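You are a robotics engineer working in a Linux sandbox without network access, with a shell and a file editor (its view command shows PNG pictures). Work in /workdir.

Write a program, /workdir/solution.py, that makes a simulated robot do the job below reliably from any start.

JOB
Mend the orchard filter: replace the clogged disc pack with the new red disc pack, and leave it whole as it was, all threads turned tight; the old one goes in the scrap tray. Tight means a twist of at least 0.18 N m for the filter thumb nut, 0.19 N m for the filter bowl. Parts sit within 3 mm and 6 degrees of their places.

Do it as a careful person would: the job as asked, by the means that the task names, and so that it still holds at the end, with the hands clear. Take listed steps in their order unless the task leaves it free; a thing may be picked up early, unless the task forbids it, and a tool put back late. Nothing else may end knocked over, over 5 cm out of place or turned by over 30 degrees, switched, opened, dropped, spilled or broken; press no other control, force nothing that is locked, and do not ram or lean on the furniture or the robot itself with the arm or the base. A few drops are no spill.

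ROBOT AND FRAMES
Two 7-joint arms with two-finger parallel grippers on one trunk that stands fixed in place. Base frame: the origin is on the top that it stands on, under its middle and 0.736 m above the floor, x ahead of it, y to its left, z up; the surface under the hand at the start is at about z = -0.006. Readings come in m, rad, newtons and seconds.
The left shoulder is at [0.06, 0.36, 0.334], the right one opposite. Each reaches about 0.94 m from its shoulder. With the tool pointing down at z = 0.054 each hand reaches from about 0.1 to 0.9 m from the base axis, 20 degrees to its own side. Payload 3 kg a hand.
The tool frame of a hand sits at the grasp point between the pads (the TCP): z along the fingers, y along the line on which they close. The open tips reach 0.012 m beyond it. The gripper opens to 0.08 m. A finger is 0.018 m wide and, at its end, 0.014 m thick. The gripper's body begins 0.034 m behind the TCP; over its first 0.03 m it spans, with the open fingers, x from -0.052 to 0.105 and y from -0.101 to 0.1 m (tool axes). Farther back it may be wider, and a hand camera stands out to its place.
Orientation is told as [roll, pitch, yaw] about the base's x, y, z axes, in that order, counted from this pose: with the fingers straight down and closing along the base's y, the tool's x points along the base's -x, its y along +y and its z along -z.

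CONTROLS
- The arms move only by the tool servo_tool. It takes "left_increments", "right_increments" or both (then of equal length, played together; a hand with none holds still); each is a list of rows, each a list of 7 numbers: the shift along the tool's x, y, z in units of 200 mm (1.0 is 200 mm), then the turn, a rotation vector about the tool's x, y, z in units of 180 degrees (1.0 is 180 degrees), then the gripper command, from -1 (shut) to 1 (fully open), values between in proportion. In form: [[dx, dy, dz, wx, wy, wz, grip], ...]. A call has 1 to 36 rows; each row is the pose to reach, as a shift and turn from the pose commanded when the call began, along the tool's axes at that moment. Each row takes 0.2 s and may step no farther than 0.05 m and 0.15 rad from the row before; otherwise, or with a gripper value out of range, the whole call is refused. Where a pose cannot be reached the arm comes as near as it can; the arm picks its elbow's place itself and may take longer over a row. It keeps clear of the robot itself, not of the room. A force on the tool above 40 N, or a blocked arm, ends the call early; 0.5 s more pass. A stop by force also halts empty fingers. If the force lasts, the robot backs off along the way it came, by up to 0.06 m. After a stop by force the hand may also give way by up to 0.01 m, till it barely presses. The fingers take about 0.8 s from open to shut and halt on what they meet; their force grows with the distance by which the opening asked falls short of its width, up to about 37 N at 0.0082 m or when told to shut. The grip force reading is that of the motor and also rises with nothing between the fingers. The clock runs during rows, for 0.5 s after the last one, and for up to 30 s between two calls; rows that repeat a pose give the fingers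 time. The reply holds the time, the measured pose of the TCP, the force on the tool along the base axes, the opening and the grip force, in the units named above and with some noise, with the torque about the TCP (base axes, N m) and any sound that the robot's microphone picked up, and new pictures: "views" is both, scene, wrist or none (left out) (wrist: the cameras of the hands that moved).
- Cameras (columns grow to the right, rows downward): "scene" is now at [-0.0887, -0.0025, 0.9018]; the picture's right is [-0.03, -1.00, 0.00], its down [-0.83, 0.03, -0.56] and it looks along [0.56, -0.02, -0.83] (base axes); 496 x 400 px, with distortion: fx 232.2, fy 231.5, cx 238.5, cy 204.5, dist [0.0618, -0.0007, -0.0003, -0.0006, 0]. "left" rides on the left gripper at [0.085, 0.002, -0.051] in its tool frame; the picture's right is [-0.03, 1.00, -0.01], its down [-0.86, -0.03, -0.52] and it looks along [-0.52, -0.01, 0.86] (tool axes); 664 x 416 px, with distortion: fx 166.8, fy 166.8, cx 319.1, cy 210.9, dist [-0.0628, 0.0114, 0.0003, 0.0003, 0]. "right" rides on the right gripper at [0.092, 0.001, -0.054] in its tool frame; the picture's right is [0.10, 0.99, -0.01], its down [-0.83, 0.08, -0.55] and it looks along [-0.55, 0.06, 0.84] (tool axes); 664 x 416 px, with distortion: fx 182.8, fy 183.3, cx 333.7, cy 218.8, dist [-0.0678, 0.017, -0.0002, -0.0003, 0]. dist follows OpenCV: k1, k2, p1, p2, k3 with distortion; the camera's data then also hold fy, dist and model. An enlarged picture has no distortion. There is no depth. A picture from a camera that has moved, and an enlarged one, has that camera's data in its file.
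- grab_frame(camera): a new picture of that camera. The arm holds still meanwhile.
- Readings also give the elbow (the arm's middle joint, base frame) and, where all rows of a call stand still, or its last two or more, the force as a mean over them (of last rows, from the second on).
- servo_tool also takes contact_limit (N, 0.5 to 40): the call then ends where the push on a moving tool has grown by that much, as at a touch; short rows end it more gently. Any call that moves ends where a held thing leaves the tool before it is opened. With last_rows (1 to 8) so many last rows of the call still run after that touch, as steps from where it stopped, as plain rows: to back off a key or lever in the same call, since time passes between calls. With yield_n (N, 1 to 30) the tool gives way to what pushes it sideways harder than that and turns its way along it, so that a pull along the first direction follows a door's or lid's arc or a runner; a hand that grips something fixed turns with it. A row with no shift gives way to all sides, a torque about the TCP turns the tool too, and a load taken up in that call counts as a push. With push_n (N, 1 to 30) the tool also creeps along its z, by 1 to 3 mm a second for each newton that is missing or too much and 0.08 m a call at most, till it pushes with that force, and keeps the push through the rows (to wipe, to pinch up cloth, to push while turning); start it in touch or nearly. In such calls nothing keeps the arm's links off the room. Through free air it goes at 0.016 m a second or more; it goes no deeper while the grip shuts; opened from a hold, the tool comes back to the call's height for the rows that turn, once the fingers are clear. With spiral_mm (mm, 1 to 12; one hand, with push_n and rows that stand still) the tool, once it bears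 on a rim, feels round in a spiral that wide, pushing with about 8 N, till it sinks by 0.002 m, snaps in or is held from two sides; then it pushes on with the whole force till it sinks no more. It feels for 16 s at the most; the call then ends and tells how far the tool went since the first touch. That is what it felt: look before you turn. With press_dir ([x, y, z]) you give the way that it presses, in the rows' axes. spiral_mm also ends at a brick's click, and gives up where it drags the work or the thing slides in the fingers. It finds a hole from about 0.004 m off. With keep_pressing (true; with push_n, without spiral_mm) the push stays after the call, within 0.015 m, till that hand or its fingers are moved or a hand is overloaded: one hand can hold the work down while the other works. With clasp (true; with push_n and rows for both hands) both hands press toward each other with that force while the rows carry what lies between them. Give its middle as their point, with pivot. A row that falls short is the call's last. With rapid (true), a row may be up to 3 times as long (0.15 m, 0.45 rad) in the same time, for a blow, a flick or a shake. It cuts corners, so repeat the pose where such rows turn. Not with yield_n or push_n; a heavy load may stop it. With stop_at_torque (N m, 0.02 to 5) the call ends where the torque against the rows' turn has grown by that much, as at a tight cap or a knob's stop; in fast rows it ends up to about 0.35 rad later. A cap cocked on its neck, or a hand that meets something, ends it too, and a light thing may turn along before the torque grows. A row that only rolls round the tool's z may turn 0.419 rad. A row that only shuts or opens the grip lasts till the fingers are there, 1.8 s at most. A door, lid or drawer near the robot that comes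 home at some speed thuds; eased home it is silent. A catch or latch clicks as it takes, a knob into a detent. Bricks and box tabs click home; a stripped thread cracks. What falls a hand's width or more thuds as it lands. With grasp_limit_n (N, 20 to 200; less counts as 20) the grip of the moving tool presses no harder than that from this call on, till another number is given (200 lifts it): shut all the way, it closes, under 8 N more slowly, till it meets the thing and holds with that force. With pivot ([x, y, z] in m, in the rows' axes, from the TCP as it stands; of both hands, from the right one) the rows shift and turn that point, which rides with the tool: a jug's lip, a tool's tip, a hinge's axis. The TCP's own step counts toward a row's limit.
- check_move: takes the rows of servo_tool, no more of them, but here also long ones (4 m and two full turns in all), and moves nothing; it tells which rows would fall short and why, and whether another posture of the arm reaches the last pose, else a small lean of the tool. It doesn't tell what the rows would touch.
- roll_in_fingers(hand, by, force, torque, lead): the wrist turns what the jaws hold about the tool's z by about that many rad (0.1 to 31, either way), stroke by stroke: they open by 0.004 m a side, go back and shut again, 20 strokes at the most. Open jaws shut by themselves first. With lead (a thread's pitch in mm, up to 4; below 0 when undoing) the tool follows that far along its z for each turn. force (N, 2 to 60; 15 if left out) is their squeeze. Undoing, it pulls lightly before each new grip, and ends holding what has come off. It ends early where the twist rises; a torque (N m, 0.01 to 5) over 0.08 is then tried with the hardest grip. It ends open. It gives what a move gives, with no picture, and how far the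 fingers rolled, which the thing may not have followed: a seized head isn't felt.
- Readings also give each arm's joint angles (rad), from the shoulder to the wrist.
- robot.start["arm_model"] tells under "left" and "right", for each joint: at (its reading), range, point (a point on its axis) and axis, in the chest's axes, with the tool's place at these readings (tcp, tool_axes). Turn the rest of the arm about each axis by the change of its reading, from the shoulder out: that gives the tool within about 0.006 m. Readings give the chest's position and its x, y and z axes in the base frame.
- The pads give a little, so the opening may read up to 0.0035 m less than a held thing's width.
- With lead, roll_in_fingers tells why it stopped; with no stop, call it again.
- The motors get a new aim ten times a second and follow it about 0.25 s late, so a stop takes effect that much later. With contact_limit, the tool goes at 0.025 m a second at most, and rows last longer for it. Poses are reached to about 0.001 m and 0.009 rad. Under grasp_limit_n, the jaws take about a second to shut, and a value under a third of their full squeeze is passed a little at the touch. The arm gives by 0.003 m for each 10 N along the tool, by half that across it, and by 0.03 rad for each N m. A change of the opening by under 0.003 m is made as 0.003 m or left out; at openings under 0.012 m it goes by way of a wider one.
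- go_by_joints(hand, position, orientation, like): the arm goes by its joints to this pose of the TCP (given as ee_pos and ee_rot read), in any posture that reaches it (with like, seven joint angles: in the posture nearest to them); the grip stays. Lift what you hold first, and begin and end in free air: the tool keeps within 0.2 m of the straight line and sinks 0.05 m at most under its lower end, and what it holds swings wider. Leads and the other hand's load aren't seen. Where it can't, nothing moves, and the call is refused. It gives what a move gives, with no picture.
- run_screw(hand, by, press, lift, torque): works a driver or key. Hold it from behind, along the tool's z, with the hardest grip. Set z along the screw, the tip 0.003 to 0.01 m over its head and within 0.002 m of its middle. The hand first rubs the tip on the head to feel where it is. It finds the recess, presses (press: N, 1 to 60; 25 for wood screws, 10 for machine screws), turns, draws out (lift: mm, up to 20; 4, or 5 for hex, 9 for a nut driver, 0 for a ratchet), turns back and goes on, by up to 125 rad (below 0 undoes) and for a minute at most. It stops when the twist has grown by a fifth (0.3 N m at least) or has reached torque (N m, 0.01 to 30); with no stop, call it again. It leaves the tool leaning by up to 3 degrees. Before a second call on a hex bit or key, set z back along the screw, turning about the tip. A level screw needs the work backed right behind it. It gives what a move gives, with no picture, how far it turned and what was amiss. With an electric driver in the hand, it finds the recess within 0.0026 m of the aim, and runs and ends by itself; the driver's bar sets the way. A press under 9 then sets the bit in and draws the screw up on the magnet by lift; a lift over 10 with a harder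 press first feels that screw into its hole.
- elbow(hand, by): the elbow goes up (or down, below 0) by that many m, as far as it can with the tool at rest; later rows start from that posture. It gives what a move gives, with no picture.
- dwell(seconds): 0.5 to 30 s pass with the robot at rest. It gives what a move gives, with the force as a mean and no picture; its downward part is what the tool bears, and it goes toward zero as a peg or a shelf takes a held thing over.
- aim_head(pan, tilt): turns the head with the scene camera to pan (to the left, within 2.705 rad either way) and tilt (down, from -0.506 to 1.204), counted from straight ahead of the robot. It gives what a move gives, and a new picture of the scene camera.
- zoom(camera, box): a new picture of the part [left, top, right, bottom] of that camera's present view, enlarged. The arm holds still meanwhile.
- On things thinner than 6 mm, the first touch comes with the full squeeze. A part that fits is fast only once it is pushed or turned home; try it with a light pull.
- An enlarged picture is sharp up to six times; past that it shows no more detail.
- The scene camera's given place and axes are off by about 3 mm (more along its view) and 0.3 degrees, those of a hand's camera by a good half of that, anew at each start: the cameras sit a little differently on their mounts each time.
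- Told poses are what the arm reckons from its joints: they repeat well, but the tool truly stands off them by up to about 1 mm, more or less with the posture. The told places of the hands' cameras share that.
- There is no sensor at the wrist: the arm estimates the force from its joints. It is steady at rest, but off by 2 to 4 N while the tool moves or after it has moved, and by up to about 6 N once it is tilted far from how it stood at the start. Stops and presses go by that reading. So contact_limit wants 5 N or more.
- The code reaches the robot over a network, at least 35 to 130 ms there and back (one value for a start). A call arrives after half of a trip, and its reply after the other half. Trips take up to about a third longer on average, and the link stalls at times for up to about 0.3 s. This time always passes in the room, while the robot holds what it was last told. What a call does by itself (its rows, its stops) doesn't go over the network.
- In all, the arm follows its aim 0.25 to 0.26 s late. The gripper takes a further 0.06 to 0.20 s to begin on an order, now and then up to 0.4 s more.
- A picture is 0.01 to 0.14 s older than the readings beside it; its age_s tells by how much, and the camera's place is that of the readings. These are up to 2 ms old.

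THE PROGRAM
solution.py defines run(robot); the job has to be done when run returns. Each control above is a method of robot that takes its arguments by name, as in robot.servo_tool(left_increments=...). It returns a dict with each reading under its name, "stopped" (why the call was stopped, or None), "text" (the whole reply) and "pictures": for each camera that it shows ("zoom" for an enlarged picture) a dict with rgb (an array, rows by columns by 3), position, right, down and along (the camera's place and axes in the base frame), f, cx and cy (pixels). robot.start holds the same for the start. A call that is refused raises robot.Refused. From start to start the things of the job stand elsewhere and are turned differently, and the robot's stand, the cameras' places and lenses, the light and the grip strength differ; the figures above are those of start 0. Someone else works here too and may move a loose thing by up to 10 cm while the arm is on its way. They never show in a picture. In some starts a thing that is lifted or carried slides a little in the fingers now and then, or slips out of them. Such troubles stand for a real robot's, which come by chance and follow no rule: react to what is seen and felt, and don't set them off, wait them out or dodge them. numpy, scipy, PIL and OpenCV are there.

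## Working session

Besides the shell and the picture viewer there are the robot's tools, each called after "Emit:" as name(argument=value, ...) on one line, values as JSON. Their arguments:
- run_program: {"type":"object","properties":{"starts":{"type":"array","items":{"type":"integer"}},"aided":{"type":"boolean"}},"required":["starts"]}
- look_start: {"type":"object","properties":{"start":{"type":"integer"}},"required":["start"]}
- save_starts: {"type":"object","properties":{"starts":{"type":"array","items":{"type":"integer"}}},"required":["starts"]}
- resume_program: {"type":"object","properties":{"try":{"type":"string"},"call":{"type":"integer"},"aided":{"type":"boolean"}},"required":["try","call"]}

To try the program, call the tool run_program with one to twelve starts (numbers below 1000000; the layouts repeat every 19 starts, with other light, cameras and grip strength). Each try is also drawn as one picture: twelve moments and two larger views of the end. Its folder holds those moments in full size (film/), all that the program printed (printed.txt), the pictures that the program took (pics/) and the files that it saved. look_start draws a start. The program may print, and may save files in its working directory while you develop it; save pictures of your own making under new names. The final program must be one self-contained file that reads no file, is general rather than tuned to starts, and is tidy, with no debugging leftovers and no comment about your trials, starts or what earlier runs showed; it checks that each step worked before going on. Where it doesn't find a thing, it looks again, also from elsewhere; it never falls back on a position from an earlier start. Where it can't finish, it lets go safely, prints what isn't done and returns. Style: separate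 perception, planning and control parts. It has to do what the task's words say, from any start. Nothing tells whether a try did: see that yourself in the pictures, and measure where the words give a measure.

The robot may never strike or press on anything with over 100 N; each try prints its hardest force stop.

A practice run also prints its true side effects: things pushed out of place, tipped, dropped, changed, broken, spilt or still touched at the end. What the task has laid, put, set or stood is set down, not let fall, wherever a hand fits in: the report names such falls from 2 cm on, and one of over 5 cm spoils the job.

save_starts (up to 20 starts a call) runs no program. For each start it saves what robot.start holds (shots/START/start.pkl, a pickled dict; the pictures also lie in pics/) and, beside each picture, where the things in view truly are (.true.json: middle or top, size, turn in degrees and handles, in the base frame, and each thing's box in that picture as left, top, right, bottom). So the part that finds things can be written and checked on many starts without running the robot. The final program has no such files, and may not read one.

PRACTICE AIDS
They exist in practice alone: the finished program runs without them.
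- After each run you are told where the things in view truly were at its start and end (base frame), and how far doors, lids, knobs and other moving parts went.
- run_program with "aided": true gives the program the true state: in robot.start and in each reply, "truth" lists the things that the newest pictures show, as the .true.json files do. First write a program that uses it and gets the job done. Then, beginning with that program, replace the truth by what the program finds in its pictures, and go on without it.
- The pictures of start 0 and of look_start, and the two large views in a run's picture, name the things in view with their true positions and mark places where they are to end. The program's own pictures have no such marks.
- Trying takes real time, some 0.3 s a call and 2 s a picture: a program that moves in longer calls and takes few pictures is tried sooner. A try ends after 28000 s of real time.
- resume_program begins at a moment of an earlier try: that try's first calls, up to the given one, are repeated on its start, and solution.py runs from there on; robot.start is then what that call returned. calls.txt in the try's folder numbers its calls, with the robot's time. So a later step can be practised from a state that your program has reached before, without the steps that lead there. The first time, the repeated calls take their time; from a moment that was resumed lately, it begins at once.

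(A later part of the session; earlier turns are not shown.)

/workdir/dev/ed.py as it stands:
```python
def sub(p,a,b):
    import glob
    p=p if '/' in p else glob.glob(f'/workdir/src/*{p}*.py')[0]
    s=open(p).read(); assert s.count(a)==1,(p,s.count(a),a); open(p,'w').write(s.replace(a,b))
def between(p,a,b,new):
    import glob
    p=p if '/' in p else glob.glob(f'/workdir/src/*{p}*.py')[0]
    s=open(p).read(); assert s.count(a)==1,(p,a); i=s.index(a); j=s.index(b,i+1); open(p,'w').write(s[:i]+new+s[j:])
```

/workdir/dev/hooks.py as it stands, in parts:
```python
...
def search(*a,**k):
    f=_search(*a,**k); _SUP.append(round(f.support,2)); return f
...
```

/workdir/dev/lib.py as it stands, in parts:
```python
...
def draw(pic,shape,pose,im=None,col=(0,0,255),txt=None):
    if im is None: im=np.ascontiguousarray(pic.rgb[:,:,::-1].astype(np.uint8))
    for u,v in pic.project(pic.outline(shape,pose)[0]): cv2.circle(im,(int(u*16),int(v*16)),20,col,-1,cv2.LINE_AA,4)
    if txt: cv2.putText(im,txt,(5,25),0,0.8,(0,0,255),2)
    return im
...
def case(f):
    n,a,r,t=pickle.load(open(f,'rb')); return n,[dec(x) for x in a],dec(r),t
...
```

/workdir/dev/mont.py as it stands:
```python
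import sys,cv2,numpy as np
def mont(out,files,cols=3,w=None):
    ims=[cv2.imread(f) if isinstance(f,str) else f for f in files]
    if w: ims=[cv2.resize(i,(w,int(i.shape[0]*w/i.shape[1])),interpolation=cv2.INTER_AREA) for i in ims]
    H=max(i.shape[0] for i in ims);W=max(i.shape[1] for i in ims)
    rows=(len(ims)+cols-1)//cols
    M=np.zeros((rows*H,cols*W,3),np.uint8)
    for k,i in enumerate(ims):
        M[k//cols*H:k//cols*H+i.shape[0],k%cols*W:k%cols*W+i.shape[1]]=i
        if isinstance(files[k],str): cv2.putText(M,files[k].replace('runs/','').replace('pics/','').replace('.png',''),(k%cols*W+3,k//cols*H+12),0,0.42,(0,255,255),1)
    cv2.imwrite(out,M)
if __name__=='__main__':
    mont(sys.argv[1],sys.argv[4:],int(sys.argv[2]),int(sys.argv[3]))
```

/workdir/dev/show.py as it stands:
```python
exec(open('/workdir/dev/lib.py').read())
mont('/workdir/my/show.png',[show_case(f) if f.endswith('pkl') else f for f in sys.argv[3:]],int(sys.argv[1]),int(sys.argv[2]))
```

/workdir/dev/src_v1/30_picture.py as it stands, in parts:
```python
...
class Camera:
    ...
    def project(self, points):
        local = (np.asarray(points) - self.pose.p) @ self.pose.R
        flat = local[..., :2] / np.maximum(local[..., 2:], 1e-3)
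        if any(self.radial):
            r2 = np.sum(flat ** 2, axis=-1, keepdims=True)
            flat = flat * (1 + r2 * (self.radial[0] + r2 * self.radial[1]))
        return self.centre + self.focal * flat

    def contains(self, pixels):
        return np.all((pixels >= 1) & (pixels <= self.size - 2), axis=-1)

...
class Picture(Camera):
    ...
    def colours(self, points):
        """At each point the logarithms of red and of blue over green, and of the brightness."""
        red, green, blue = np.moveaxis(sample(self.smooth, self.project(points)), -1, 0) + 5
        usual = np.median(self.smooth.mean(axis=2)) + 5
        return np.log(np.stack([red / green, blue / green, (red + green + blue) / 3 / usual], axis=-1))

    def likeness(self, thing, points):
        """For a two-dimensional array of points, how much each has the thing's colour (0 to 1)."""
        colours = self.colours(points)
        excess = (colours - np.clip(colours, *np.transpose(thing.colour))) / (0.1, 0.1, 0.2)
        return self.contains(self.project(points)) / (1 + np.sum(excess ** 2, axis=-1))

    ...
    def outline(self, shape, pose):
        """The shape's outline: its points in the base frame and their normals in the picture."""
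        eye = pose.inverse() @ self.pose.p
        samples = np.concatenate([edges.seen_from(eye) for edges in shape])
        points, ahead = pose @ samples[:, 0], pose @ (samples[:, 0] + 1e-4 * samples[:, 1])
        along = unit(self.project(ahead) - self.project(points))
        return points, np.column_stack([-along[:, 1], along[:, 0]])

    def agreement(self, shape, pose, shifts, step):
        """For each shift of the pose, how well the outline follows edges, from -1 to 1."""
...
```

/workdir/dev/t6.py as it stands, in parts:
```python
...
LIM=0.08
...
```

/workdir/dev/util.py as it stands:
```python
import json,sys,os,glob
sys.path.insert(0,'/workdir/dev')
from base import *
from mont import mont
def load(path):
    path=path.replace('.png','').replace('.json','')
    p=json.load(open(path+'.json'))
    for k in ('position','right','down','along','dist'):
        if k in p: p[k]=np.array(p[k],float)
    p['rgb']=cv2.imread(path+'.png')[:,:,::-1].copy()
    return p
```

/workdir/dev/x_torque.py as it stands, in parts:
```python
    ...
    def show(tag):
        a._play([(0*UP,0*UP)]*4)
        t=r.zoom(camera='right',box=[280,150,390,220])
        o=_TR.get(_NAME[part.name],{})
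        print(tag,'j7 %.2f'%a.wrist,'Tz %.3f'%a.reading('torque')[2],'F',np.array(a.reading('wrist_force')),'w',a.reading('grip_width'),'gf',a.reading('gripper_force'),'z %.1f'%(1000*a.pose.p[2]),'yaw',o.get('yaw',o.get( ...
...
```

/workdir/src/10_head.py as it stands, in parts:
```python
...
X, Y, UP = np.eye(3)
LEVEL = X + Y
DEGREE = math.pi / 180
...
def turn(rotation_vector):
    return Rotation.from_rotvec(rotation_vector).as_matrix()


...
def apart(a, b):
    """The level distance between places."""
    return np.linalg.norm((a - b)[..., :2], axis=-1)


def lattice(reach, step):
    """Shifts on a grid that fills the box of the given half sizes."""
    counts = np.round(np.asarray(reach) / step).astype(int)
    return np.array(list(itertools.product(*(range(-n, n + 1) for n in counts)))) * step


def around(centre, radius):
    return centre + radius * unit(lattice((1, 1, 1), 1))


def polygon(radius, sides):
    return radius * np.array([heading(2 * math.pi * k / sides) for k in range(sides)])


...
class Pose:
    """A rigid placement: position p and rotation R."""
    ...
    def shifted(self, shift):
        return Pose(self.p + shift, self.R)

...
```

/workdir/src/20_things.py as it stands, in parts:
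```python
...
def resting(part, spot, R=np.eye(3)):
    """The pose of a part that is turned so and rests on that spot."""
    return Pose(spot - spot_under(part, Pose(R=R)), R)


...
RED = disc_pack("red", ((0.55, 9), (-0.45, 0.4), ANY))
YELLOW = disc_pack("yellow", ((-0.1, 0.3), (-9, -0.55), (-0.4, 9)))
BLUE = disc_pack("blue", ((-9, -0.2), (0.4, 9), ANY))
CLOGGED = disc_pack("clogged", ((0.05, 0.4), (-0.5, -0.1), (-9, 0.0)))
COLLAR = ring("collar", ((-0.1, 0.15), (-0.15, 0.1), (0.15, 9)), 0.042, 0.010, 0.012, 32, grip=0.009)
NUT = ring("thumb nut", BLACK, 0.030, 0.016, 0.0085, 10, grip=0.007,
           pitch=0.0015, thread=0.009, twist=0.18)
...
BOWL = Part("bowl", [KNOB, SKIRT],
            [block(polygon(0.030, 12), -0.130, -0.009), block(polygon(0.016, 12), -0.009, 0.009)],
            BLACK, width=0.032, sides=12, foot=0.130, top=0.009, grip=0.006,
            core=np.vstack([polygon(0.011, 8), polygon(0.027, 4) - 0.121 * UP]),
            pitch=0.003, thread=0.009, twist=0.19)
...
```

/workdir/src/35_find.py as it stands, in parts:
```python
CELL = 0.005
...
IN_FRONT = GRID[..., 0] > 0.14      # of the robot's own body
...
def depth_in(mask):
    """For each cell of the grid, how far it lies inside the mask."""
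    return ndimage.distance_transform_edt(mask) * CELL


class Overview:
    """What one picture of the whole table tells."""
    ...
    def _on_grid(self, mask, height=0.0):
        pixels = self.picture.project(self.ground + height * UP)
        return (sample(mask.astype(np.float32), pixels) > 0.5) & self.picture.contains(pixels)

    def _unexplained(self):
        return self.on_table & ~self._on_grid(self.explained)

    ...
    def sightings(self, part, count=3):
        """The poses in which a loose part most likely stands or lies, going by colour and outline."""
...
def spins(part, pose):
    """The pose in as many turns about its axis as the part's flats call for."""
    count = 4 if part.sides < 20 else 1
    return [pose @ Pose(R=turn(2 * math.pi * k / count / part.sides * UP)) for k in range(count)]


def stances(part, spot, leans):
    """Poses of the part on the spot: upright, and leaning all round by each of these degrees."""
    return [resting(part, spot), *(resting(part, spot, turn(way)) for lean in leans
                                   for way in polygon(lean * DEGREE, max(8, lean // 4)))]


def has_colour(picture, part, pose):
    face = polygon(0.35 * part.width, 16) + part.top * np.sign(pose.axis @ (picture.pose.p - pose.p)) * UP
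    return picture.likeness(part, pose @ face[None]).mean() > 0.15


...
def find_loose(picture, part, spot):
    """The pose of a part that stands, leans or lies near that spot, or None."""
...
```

```bash
cd /workdir && cat > /tmp/e.py <<'EOF'
exec(open('/workdir/dev/ed.py').read())
between('find','    def sightings','        poses = []','''    def sightings(self, part, count=3):
        """The poses in which a loose part most likely stands or lies, going by colour and outline."""
        off_large_things = depth_in(depth_in(self._unexplained()) < 0.045) > 0.045
        found = []
        for stance in [resting(part, 0)], leaning(part, 0, [90]):
            spots = self.ground[self.on_table & IN_FRONT & off_large_things]
            inner, outer = (self.picture.likeness(part, stance[0].p + spots[:, None] + polygon(radius, 8))
                            for radius in (0.2 * part.width, 0.9 * part.width))
            spots = spots[np.argsort(0.5 * outer.mean(axis=1) - inner.mean(axis=1))[:1000]]
            for pose in stance:
                inner, outer = (self.picture.likeness(part, points + spots[:, None]).mean(axis=1)
                                for points in (pose @ part.core, pose.p + polygon(part.width, 8)))
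                scores = (inner - 0.5 * outer).clip(0) * self.picture.agreement(part.shape[:2], pose, spots, CELL)
                found += [(scores[k], pose.shifted(spots[k])) for k in np.flatnonzero(scores > LIM)]
''')
between('find','def stances','def has_colour','''def leaning(part, spot, leans):
    """Poses in which the part rests on the spot, leaning all ways round by each of these degrees."""
    girth = 2 * math.pi * math.hypot(part.foot, part.width / 2)
    return [resting(part, spot, turn(way)) for lean in np.radians(leans)
            for way in polygon(lean, max(8, round(girth * math.sin(lean) / 0.008)))]


''')
between('find','def find_loose','def find_held','''def find_loose(picture, part, spot):
    """The pose of a part that stands, leans or lies near that spot, or None."""
    shifts = lattice((0.021, 0.021, 0.012), 0.003) + 0.006 * UP
    fit = search(picture, part.shape, spins(part, resting(part, spot)), shifts, 0.003,
                 (0.01, 0.01, 0.01, 0, 0, 0.3), keep=6)
    if fit.support < 0.75:
        other = search(picture, part.shape, leaning(part, spot, [15, 30, 60, 90]), shifts, 0.003,
                       (0.01, 0.01, 0.01, 0.3, 0.3, 0.3), keep=10)
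        fit = other if other.support > fit.support + 0.06 else fit
    return fit.pose if fit.support > 0.55 and has_colour(picture, part, fit.pose) else None


''')
EOF
python3 /tmp/e.py; time OMP_NUM_THREADS=1 python3 dev/t6.py 'runs/02[45]_start*'
```

```text
blue disc pack head 10 first 10 any 10 true sc [0.33 0.41 0.59 0.68 0.72] false [0.15 0.08] t 0.5
blue disc pack hand 0 first 0 any 0 true sc [] false [0.2] t 0.5
bowl head 17 first 10 any 11 true sc [0.18 0.35 0.39 0.4  0.42] false [0.31 0.28 0.25 0.25 0.23] t 2.3
bowl hand 12 first 3 any 6 true sc [0.16 0.17 0.19 0.2  0.21] false [0.27 0.24 0.22 0.21 0.21] t 2.6
clogged disc pack head 12 first 0 any 0 true sc [] false [0.45 0.33 0.29 0.28 0.26] t 0.5
clogged disc pack hand 1 first 0 any 0 true sc [] false [0.38 0.32 0.27 0.23 0.21] t 0.5
collar head 10 first 6 any 6 true sc [0.42 0.46 0.56 0.64 0.64] false [0.42 0.38 0.37 0.34 0.33] t 0.4
collar hand 1 first 0 any 0 true sc [] false [0.44 0.27 0.23 0.2  0.16] t 0.4
red disc pack head 22 first 7 any 7 true sc [0.11 0.53 0.53 0.53 0.6 ] false [0.14 0.11] t 0.5
red disc pack hand 0 first 0 any 0 true sc [] false [0.3] t 0.5
thumb nut head 10 first 6 any 6 true sc [0.42 0.45 0.46 0.47 0.51] false [0.56 0.39 0.37 0.35 0.34] t 0.3
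thumb nut hand 2 first 1 any 1 true sc [0.34] false [0.56 0.32 0.3  0.29 0.28] t 0.3
yellow disc pack head 10 first 10 any 10 true sc [0.69 0.71 0.71 0.72 0.74] false [0.19 0.12 0.09 0.08] t 0.5
yellow disc pack hand 1 first 1 any 1 true sc [0.8] false [0.37 0.13] t 0.5
('runs/024_start10/f019_overview.pkl', 'red disc pack', np.True_) []
('runs/024_start10/f1014_overview.pkl', 'clogged disc pack', np.True_) [0.2, 0.18, 0.17]
('runs/024_start10/f1123_overview.pkl', 'clogged disc pack', np.False_) []
('runs/024_start11/f200_overview.pkl', 'clogged disc pack', np.True_) [0.35, 0.34, 0.3]
('runs/024_start12/f020_overview.pkl', 'red disc pack', np.True_) []
('runs/024_start12/f203_overview.pkl', 'red disc pack', np.True_) []
('runs/024_start12/f203_overview.pkl', 'clogged disc pack', np.True_) [0.26, 0.22, 0.21]
('runs/024_start12/f203_overview.pkl', 'collar', np.True_) [0.28, 0.27, 0.27]
('runs/024_start12/f203_overview.pkl', 'thumb nut', np.True_) [0.28, 0.28, 0.28]
('runs/024_start13/f020_overview.pkl', 'red disc pack', np.True_) [0.1]
('runs/024_start13/f192_overview.pkl', 'red disc pack', np.True_) [0.11]
('runs/024_start13/f192_overview.pkl', 'clogged disc pack', np.True_) [0.28, 0.25, 0.21]
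('runs/024_start13/f192_overview.pkl', 'thumb nut', np.True_) [0.38, 0.31, 0.3]
('runs/024_start14/f019_overview.pkl', 'red disc pack', np.True_) []
('runs/024_start14/f194_overview.pkl', 'red disc pack', np.True_) []
('runs/024_start14/f194_overview.pkl', 'clogged disc pack', np.True_) [0.29, 0.2, 0.2]
('runs/024_start14/f194_overview.pkl', 'thumb nut', np.True_) [0.36, 0.35, 0.29]
('runs/024_start14/f346_overview.pkl', 'collar', np.False_) [0.44, 0.2, 0.17]
('runs/024_start16/f020_overview.pkl', 'red disc pack', np.True_) []
('runs/024_start16/f201_overview.pkl', 'clogged disc pack', np.True_) [0.27, 0.22, 0.21]
('runs/024_start16/f201_overview.pkl', 'thumb nut', np.True_) [0.3, 0.27, 0.27]
('runs/024_start4/f202_overview.pkl', 'clogged disc pack', np.True_) [0.35, 0.33, 0.32]
('runs/024_start5/f019_overview.pkl', 'red disc pack', np.True_) [0.13]
('runs/024_start5/f172_overview.pkl', 'red disc pack', np.True_) [0.11]
('runs/024_start5/f172_overview.pkl', 'clogged disc pack', np.True_) [0.2, 0.19, 0.17]
('runs/024_start5/f172_overview.pkl', 'collar', np.True_) [0.33, 0.31, 0.31]
('runs/024_start5/f172_overview.pkl', 'bowl', np.True_) [0.28, 0.23, 0.22]
('runs/024_start6/f202_overview.pkl', 'clogged disc pack', np.True_) [0.27, 0.26, 0.26]
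('runs/024_start6/f202_overview.pkl', 'collar', np.True_) [0.37, 0.3, 0.29]
('runs/024_start7/f020_overview.pkl', 'red disc pack', np.True_) [0.08]
('runs/024_start7/f205_overview.pkl', 'red disc pack', np.True_) [0.08]
('runs/024_start7/f205_overview.pkl', 'clogged disc pack', np.True_) [0.33, 0.28, 0.22]
('runs/024_start7/f205_overview.pkl', 'collar', np.True_) [0.3, 0.29, 0.28]
('runs/024_start7/f205_overview.pkl', 'bowl', np.True_) [0.25, 0.25, 0.2]
('runs/024_start7/f273_overview.pkl', 'thumb nut', np.False_) [0.28, 0.25, 0.24]
('runs/024_start8/f019_overview.pkl', 'red disc pack', np.True_) [0.13]
('runs/024_start8/f186_overview.pkl', 'red disc pack', np.True_) [0.14]
('runs/024_start8/f186_overview.pkl', 'clogged disc pack', np.True_) [0.19, 0.16, 0.14]
('runs/024_start9/f020_overview.pkl', 'red disc pack', np.True_) [0.11]
('runs/024_start9/f1121_overview.pkl', 'clogged disc pack', np.True_) [0.33, 0.3, 0.19]
('runs/025_start1/f064_overview.pkl', 'bowl', np.False_) [0.2, 0.19, 0.18]
('runs/025_start1/f081_overview.pkl', 'bowl', np.True_) [0.22, 0.21, 0.18]
('runs/025_start2/f069_overview.pkl', 'bowl', np.False_) [0.22, 0.21, 0.2]
('runs/025_start2/f085_overview.pkl', 'bowl', np.True_) [0.26, 0.19, 0.18]
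('runs/025_start4/f090_overview.pkl', 'bowl', np.True_) [0.2, 0.2, 0.17]
('runs/025_start4/f163_overview.pkl', 'bowl', np.False_) [0.18, 0.17, 0.17]
('runs/025_start6/f062_overview.pkl', 'bowl', np.False_) [0.25, 0.21, 0.2]
('runs/025_start6/f078_overview.pkl', 'bowl', np.True_) [0.26, 0.25, 0.2]
('runs/025_start6/f103_overview.pkl', 'bowl', np.False_) [0.22, 0.21, 0.18]
('runs/025_start6/f135_overview.pkl', 'bowl', np.False_) [0.22, 0.17, 0.17]
real	2m42.678s
user	5m9.599s
sys	0m1.259s
```

```bash
cd /workdir && cat > /tmp/t.py <<'EOF'
exec(open('/workdir/dev/lib.py').read())
ims=[]
for f in ['025_start1/f064','025_start2/f069','025_start6/f062','025_start1/f081']:
    n,a,r,t=case(f'runs/{f}_overview.pkl'); o=t['filter bowl']; pic=a[0]
    if not ims: print(o)
    c=np.array(o['centre'])
    poses=[p.shifted((c-p@(-0.0605*UP))*LEVEL) for p in leaning(BOWL,a[1]*UP,[90])]
    F=search(pic,BOWL.shape,poses,lattice((.02,.02,0),.004),.004,(.01,.01,.01,.3,.3,.3),keep=10)
    print(f,F.support,F.pose.lean/DEGREE,o['tilt'],F.pose@(-0.0605*UP)-c,pic.agreement(BOWL.shape,F.pose,np.zeros((1,3)),CELL),pic.likeness(BOWL,F.pose@BOWL.core[None]).round(1))
    im=draw(pic,BOWL.shape,F.pose); u,v=pic.project(c).astype(int); h=150 if pic.pose.p[2]<.8 else 60
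    im=cv2.copyMakeBorder(im,200,200,200,200,0)[v+200-h:v+200+h,u+200-h:u+200+h]; ims.append(cv2.resize(im,(400,400)))
for f in ['024_start13/f192','024_start14/f194','024_start16/f201','024_start4/f202']:
    n,a,r,t=case(f'runs/{f}_overview.pkl'); pic=a[0]; c=np.array(t['filter thumb nut']['centre'])
    im=draw(pic,NUT.shape[:1],Pose(c)); u,v=pic.project(c).astype(int); h=60
    im=cv2.copyMakeBorder(im,200,200,200,200,0)[v+200-h:v+200+h,u+200-h:u+200+h]; ims.append(cv2.resize(im,(400,400)))
cv2.imwrite('my/show.png',np.vstack([np.hstack(ims[:4]),np.hstack(ims[4:])]))
EOF
python3 /tmp/t.py
```

```text
{'name': 'filter bowl', 'centre': [0.477, -0.175, 0.028], 'size': [0.059, 0.058, 0.139], 'yaw': 43.0, 'tilt': 91, 'foot_top_z': [-0.011, 0.068]}
025_start1/f064 0.8646670298777325 89.29514053720497 91 [0.0016 0.0004 0.0005] [0.8924] [[1. 1. 1. 1. 1. 1. 1. 1. 1. 1. 1. 1.]]
025_start2/f069 0.8367125019022625 89.8193431005774 89 [-0.0008 -0.0012 -0.0001] [0.7939] [[1. 1. 1. 1. 1. 1. 1. 1. 1. 1. 1. 1.]]
025_start6/f062 0.7333481459729092 81.2703246933403 99 [ 0.0009 -0.0011 -0.0014] [0.6949] [[1. 1. 1. 1. 1. 1. 1. 1. 1. 1. 1. 1.]]
025_start1/f081 0.8883417661025834 89.69756784802074 91 [ 0.0039  0.0002 -0.0033] [0.6807] [[1. 1. 1. 1. 1. 1. 1. 1. 1. 1. 1. 1.]]
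```

View /workdir/my/show.png

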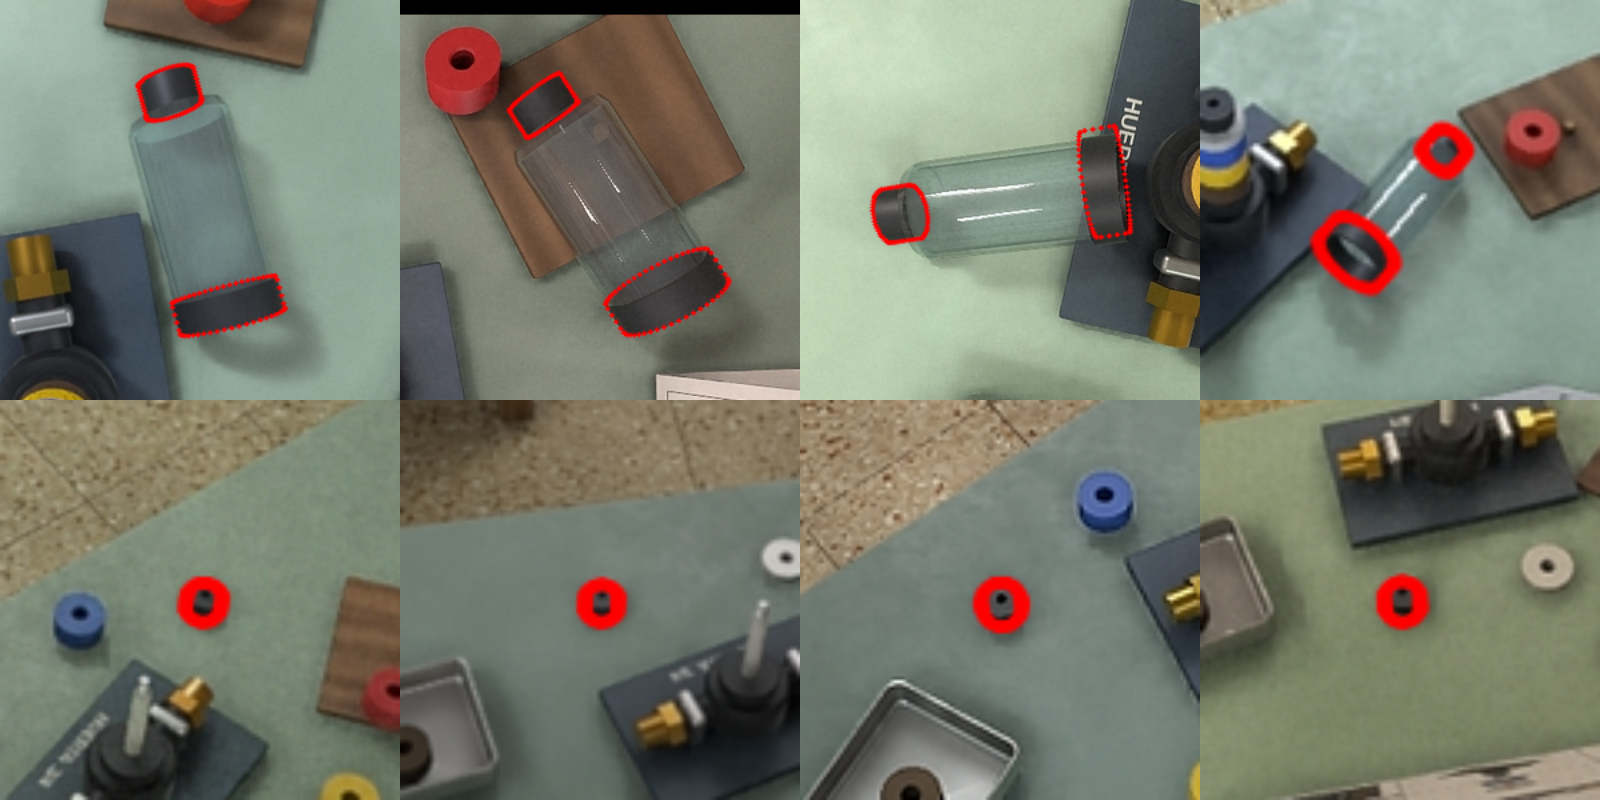

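```bash
cd /workdir && cat > /tmp/e.py <<'EOF'
exec(open('/workdir/dev/ed.py').read())
between('find','    def sightings','    def clutter','''    def _fits(self, part, stances):
        """In each patch of the table that shows the part's colour, the best fit of these stances."""
        height = stances[0].p[2]
        alike = self.picture.likeness(part, self.ground + height * UP)
        alike = ndimage.uniform_filter(alike * ~self._on_grid(self.bare_pixels, height), 5)
        spots = self.ground[(alike > 0.35) & self.on_table & IN_FRONT]
        patches = np.round(spots / 0.06) * 0.06
        for patch in np.unique(patches, axis=0):
            yield search(self.picture, part.shape, [pose.shifted(patch) for pose in stances],
                         spots[apart(patches, patch) == 0] - patch, CELL,
                         (0.005, 0.005, 0.005, 0.05, 0.05, 0), keep=1)

    def sightings(self, part, count=3):
        """The poses in which a loose part most likely stands or lies, going by outline and colour."""
        fits = [*self._fits(part, [resting(part, 0)]), *self._fits(part, leaning(part, 0, [90]))]
        scores = [fit.support * self.picture.likeness(part, fit.pose @ part.core[None]).mean() for fit in fits]
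        poses = []
        for k in np.argsort(scores)[::-1]:
            if scores[k] > LIM and all(apart(fits[k].pose.p, other.p) > 0.03 for other in poses):
                poses.append(fits[k].pose); poses[-1].score=scores[k]
        return poses[:count]

''')
EOF
python3 /tmp/e.py; time OMP_NUM_THREADS=1 python3 dev/t6.py 'runs/02[45]_start*'
```

```text
blue disc pack head 10 first 10 any 10 true sc [0.27 0.62 0.73 0.87 0.92] false [0.34] t 0.1
blue disc pack hand 0 first 0 any 0 true sc [] false [0.37 0.09] t 0.1
bowl head 17 first 13 any 16 true sc [0.66 0.8  0.86 0.87 0.87] false [0.91 0.78 0.76 0.71 0.69] t 11.8
bowl hand 12 first 10 any 12 true sc [0.33 0.34 0.36 0.39 0.42] false [0.73 0.61 0.46 0.44 0.42] t 2.4
clogged disc pack head 12 first 12 any 12 true sc [0.85 0.85 0.87 0.88 0.88] false [0.85 0.79 0.77 0.76 0.74] t 4.0
clogged disc pack hand 1 first 1 any 1 true sc [0.86] false [0.8  0.69 0.51 0.43 0.35] t 0.7
collar head 10 first 5 any 9 true sc [0.79 0.79 0.82 0.83 0.84] false [0.91 0.86 0.85 0.82 0.79] t 2.6
collar hand 1 first 1 any 1 true sc [0.87] false [0.87 0.61 0.49 0.37 0.3 ] t 0.4
red disc pack head 22 first 21 any 22 true sc [0.68 0.72 0.72 0.73 0.84] false [0.78 0.74 0.72 0.67 0.6 ] t 0.5
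red disc pack hand 0 first 0 any 0 true sc [] false [0.33] t 0.1
thumb nut head 10 first 10 any 10 true sc [0.88 0.9  0.91 0.91 0.92] false [0.94 0.88 0.85 0.84 0.84] t 3.4
thumb nut hand 2 first 2 any 2 true sc [0.88 0.93] false [0.81 0.76 0.73 0.7  0.68] t 0.9
yellow disc pack head 10 first 10 any 10 true sc [0.76 0.79 0.84 0.88 0.88] false [0.64 0.55 0.49 0.45 0.4 ] t 0.5
yellow disc pack hand 1 first 1 any 1 true sc [0.85] false [0.37 0.33 0.25 0.19 0.1 ] t 0.2
('runs/024_start12/f203_overview.pkl', 'collar', np.True_) [0.9, 0.86, 0.85]
('runs/025_start6/f078_overview.pkl', 'bowl', np.True_) [0.64, 0.63, 0.63]
real	6m55.187s
user	13m14.635s
sys	0m0.983s
```

```bash
cd /workdir && cat > /tmp/t.py <<'EOF'
exec(open('/workdir/dev/lib.py').read())
N={'collar':'filter collar','thumb nut':'filter thumb nut','bowl':'filter bowl'}
def one(f):
    n,a,r,t=case(f); ov=Overview(*a); out=[]; head=a[0].pose.p[2]>0.8; pic=a[0]
    for part in (RED,YELLOW,BLUE,CLOGGED,COLLAR,NUT,BOWL):
        if '025' in f and part not in (BOWL,RED): continue
        o=t.get(N.get(part.name,part.name)); c=o and np.array(o['centre'])
        there=o is not None and ('filter head' not in t or apart(c,np.array(t['filter head']['centre']))>0.01) and a[0].contains(a[0].project(around(c,0.06 if part is BOWL else 0.02))).all()
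        if not there: continue
        fits=[*ov._fits(part,[resting(part,0)]),*ov._fits(part,leaning(part,0,[90]))]
        rows=[(apart(F.pose@((part.top-part.foot)/2*UP),c)<0.022,F.support,pic.agreement(part.shape,F.pose,np.zeros((1,3)),0)[0],pic.likeness(part,F.pose@part.core[None]).mean(),F.pose.lean>1,
               pic.colours(F.pose@part.core[None])[0].std(axis=0)[2],*F.pose.p) for F in fits]
        out.append((f,part.name,head,np.array(rows,float)))
    return out
from multiprocessing import Pool
F=[f for d in sorted(glob.glob('runs/02[45]_start*')) for f in sorted(glob.glob(d+'/f*_overview.pkl'))[(2 if '025' in d else 1):9]]
pickle.dump(sum(Pool(2).map(one,F),[]),open('/tmp/fits.pkl','wb'))
EOF
time OMP_NUM_THREADS=1 python3 /tmp/t.py
cat > /tmp/u.py <<'EOF'
import pickle,numpy as np
np.set_printoptions(precision=2,suppress=True,linewidth=200)
R=pickle.load(open('/tmp/fits.pkl','rb'))
for name,fn in [('agr*col',lambda r:r[:,2]*r[:,3]),('sup*agr*col',lambda r:r[:,1]*r[:,2]*r[:,3])]:
  print(name)
  for n in sorted({r[1] for r in R}):
    for head in (True,False):
        P=[r[3] for r in R if r[1]==n and r[2]==head]
        if not P: continue
        T=np.array([fn(r)[r[:,0]>0].max(initial=0) for r in P]); Fs=np.array([fn(r)[r[:,0]==0].max(initial=0) for r in P])
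        print('  ',n,head,len(P),'first',(T>Fs).sum(),'true',np.sort(T)[:4],'false',np.sort(Fs)[-3:])
for f,n,h,r in R:
    if n=='bowl' and not h: q=r[r[:,0]>0]; print(f,q[np.argmax(q[:,1])])
EOF
python3 /tmp/u.py
```

```text
agr*col
   blue disc pack True 10 first 10 true [0.25 0.48 0.63 0.78] false [0.   0.21 0.24]
   bowl True 17 first 14 true [0.21 0.6  0.68 0.78] false [0.85 0.88 0.9 ]
   bowl False 12 first 10 true [0.43 0.52 0.59 0.64] false [0.62 0.67 0.7 ]
   clogged disc pack True 12 first 12 true [0.77 0.79 0.81 0.83] false [0.64 0.65 0.72]
   clogged disc pack False 1 first 1 true [0.89] false [0.14]
   collar True 10 first 9 true [0.74 0.76 0.82 0.86] false [0.68 0.7  0.77]
   collar False 1 first 1 true [0.98] false [0.4]
   red disc pack True 27 first 27 true [0.62 0.65 0.66 0.66] false [0.6  0.6  0.62]
   red disc pack False 11 first 11 true [0.42 0.6  0.84 0.84] false [0.13 0.15 0.23]
   thumb nut True 10 first 10 true [0.8  0.8  0.8  0.81] false [0.73 0.75 0.79]
   thumb nut False 2 first 2 true [0.86 0.89] false [0.48 0.56]
   yellow disc pack True 10 first 10 true [0.8  0.84 0.84 0.85] false [0.43 0.43 0.51]
   yellow disc pack False 1 first 1 true [0.95] false [0.09]
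sup*agr*col
   blue disc pack True 10 first 10 true [0.22 0.45 0.6  0.74] false [0.   0.15 0.16]
   bowl True 17 first 13 true [0.1  0.54 0.59 0.7 ] false [0.81 0.81 0.82]
   bowl False 12 first 10 true [0.23 0.3  0.31 0.35] false [0.38 0.44 0.44]
   clogged disc pack True 12 first 12 true [0.67 0.67 0.69 0.73] false [0.49 0.51 0.56]
   clogged disc pack False 1 first 1 true [0.76] false [0.11]
   collar True 10 first 9 true [0.61 0.61 0.62 0.64] false [0.55 0.61 0.69]
   collar False 1 first 1 true [0.86] false [0.1]
   red disc pack True 27 first 27 true [0.54 0.55 0.56 0.57] false [0.45 0.45 0.47]
   red disc pack False 11 first 11 true [0.29 0.47 0.58 0.61] false [0.05 0.06 0.07]
   thumb nut True 10 first 10 true [0.73 0.73 0.74 0.74] false [0.54 0.55 0.56]
   thumb nut False 2 first 2 true [0.76 0.83] false [0.35 0.4 ]
   yellow disc pack True 10 first 10 true [0.66 0.68 0.72 0.72] false [0.23 0.29 0.32]
   yellow disc pack False 1 first 1 true [0.81] false [0.02]
runs/024_start13/f539_overview.pkl [ 1.    0.55  0.67  1.    0.    0.31  0.76 -0.34  0.14]
runs/025_start1/f064_overview.pkl [ 1.    0.82  0.9   1.    1.    0.2   0.52 -0.22  0.03]
runs/025_start1/f097_overview.pkl [ 1.    0.86  0.88  1.    1.    0.19  0.52 -0.22  0.03]
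runs/025_start13/f066_overview.pkl [ 1.    0.85  0.81  1.    1.    0.12  0.46 -0.24  0.02]
runs/025_start2/f069_overview.pkl [ 1.    0.8   0.74  1.    1.    0.16  0.48 -0.26  0.03]
runs/025_start2/f122_overview.pkl [ 1.    0.92  0.79  1.    1.    0.21  0.48 -0.26  0.03]
runs/025_start4/f163_overview.pkl [ 1.    0.9   0.81  1.    1.    0.22  0.34 -0.23  0.02]
runs/025_start4/f179_overview.pkl [ 1.    0.77  0.73  1.    1.    0.26  0.34 -0.23  0.02]
runs/025_start6/f062_overview.pkl [1.   0.55 0.64 1.   1.   0.15 0.55 0.01 0.02]
runs/025_start6/f103_overview.pkl [1.   0.52 0.59 1.   1.   0.68 0.54 0.01 0.03]
runs/025_start6/f119_overview.pkl [1.   0.59 0.52 1.   1.   0.15 0.55 0.01 0.03]
runs/025_start6/f135_overview.pkl [1.   0.53 0.43 1.   1.   0.25 0.54 0.01 0.03]
real	3m38.116s
user	6m50.551s
sys	0m0.680s
```

```bash
cd /workdir && cat > dev/t7.py <<'EOF'
exec(open('/workdir/dev/lib.py').read())
_s=search; FS=[]
def search(*a,**k):
    FS.append(_s(*a,**k)); return FS[-1]
N={'collar':'filter collar','thumb nut':'filter thumb nut','bowl':'filter bowl'}
def one(f):
    n,a,r,t=case(f); pic,part,spot=a; o=t.get(N.get(part.name,part.name)); FS.clear()
    if f<'runs/025': spot=spot-part.foot*UP
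    find_loose(pic,part,spot); F=FS[-1] if FS[-1].support>FS[0].support+0.06 else FS[0]
    err=999 if o is None else 1000*np.linalg.norm(F.pose@((part.top-part.foot)/2*UP)-o['centre'])
    return f,part.name,err,F.support,pic.agreement(part.shape,F.pose,np.zeros((1,3)),0)[0],pic.likeness(part,F.pose@part.core[None]).mean(),F.pose.lean/DEGREE-(min(o['tilt'],180-o['tilt']) if o else 0),pic.colours(F.pose@part.core[None])[0].mean(axis=0)
from multiprocessing import Pool
F=[f for d in sorted(glob.glob('runs/02[345]_start*')) for f in sorted(glob.glob(d+'/f???_find_loose.pkl'))[:(8 if '025' in d else 18)]]
R=Pool(2).map(one,F,1); pickle.dump(R,open('/tmp/loose.pkl','wb'))
for n in sorted({r[1] for r in R}):
    P=[r for r in R if r[1]==n and r[2]<10]; Q=[r for r in R if r[1]==n and r[2]>=10]
    print(n,len(P),'min sup/agr/col',np.min([r[3:6] for r in P],axis=0),'err',max(r[2] for r in P).round(1),'lean',round(max(abs(r[6]) for r in P),1),np.min([r[7] for r in P],axis=0).round(2),np.max([r[7] for r in P],axis=0).round(2))
    for r in sorted(Q,key=lambda r:-r[3])[:3]: print('    neg',r[0],np.array(r[2:6]).round(2))
EOF
time OMP_NUM_THREADS=1 python3 dev/t7.py
```

```text
blue disc pack 24 min sup/agr/col [0.777  0.7458 0.723 ] err 1.9 lean 0.0 [-0.64  0.4  -0.96] [-0.18  0.68 -0.11]
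bowl 35 min sup/agr/col [0.5864 0.5817 1.    ] err 7.7 lean 6.5 [-0.16 -0.1  -0.98] [ 0.    0.04 -0.55]
    neg runs/025_start1/f073_find_loose.pkl [108.85   0.54   0.62   0.24]
    neg runs/025_start6/f058_find_loose.pkl [117.9    0.51   0.4    1.  ]
    neg runs/025_start4/f098_find_loose.pkl [15.59  0.51  0.45  0.99]
clogged disc pack 23 min sup/agr/col [0.7762 0.7143 0.9999] err 2.3 lean 0.0 [ 0.07 -0.35 -0.71] [ 0.27 -0.16 -0.12]
collar 26 min sup/agr/col [0.7183 0.6263 0.8291] err 1.5 lean 0.0 [-0.09 -0.13  0.1 ] [ 0.06 -0.01  0.49]
    neg runs/024_start14/f341_find_loose.pkl [105.33   0.51   0.37   0.06]
red disc pack 57 min sup/agr/col [0.7786 0.7763 0.1521] err 3.1 lean 17.0 [ 0.86 -0.73 -0.61] [1.41 0.32 0.02]
    neg runs/023_start8/f205_find_loose.pkl [63.85  0.59  0.62  0.02]
    neg runs/023_start8/f199_find_loose.pkl [41.95  0.51  0.6   0.02]
thumb nut 24 min sup/agr/col [0.9231 0.8568 1.    ] err 1.7 lean 0.0 [-0.12 -0.1  -1.5 ] [ 0.04  0.06 -0.73]
yellow disc pack 26 min sup/agr/col [0.774  0.8679 0.9647] err 1.3 lean 0.0 [ 0.05 -1.79 -0.19] [ 0.29 -0.87  0.2 ]
    neg runs/024_start7/f269_find_loose.pkl [70.98  0.4   0.33  0.04]
real	3m46.234s
user	7m11.681s
sys	0m14.640s
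```

```bash
cd /workdir && cat > /tmp/u.py <<'EOF'
import pickle,numpy as np
R=pickle.load(open('/tmp/loose.pkl','rb'))
for r in R:
    if r[2]<10 and (abs(r[6])>2.5 or r[5]<.6 or r[3]<.65): print(r[0],r[1],np.array(r[2:7]).round(2))
EOF
python3 /tmp/u.py | tee /tmp/l.txt; python3 dev/show.py 4 400 $(cut -d' ' -f1 /tmp/l.txt | head -11) runs/025_start4/f098_find_loose.pkl
```

```text
runs/023_start11/f210_find_loose.pkl red disc pack [  3.12   0.79   0.85   1.   -17.  ]
runs/023_start11/f233_find_loose.pkl red disc pack [0.63 0.83 0.95 0.6  0.  ]
runs/023_start11/f237_find_loose.pkl red disc pack [0.51 0.87 0.85 0.15 0.  ]
runs/023_start4/f251_find_loose.pkl red disc pack [ 0.48  0.87  0.84  0.39 -0.7 ]
runs/024_start10/f450_find_loose.pkl bowl [1.5  0.59 0.74 1.   0.  ]
runs/024_start10/f458_find_loose.pkl bowl [1.46 0.64 0.6  1.   0.  ]
runs/024_start11/f206_find_loose.pkl red disc pack [  2.7    0.82   0.84   1.   -17.  ]
runs/024_start11/f237_find_loose.pkl red disc pack [0.14 0.88 0.86 0.15 0.  ]
runs/024_start12/f465_find_loose.pkl bowl [1.67 0.59 0.71 1.   0.  ]
runs/024_start13/f547_find_loose.pkl bowl [0.6  0.6  0.58 1.   0.  ]
runs/024_start4/f208_find_loose.pkl red disc pack [ 0.36  0.86  0.86  0.44 -0.83]
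runs/024_start5/f428_find_loose.pkl bowl [7.66 0.81 0.81 1.   6.46]
```

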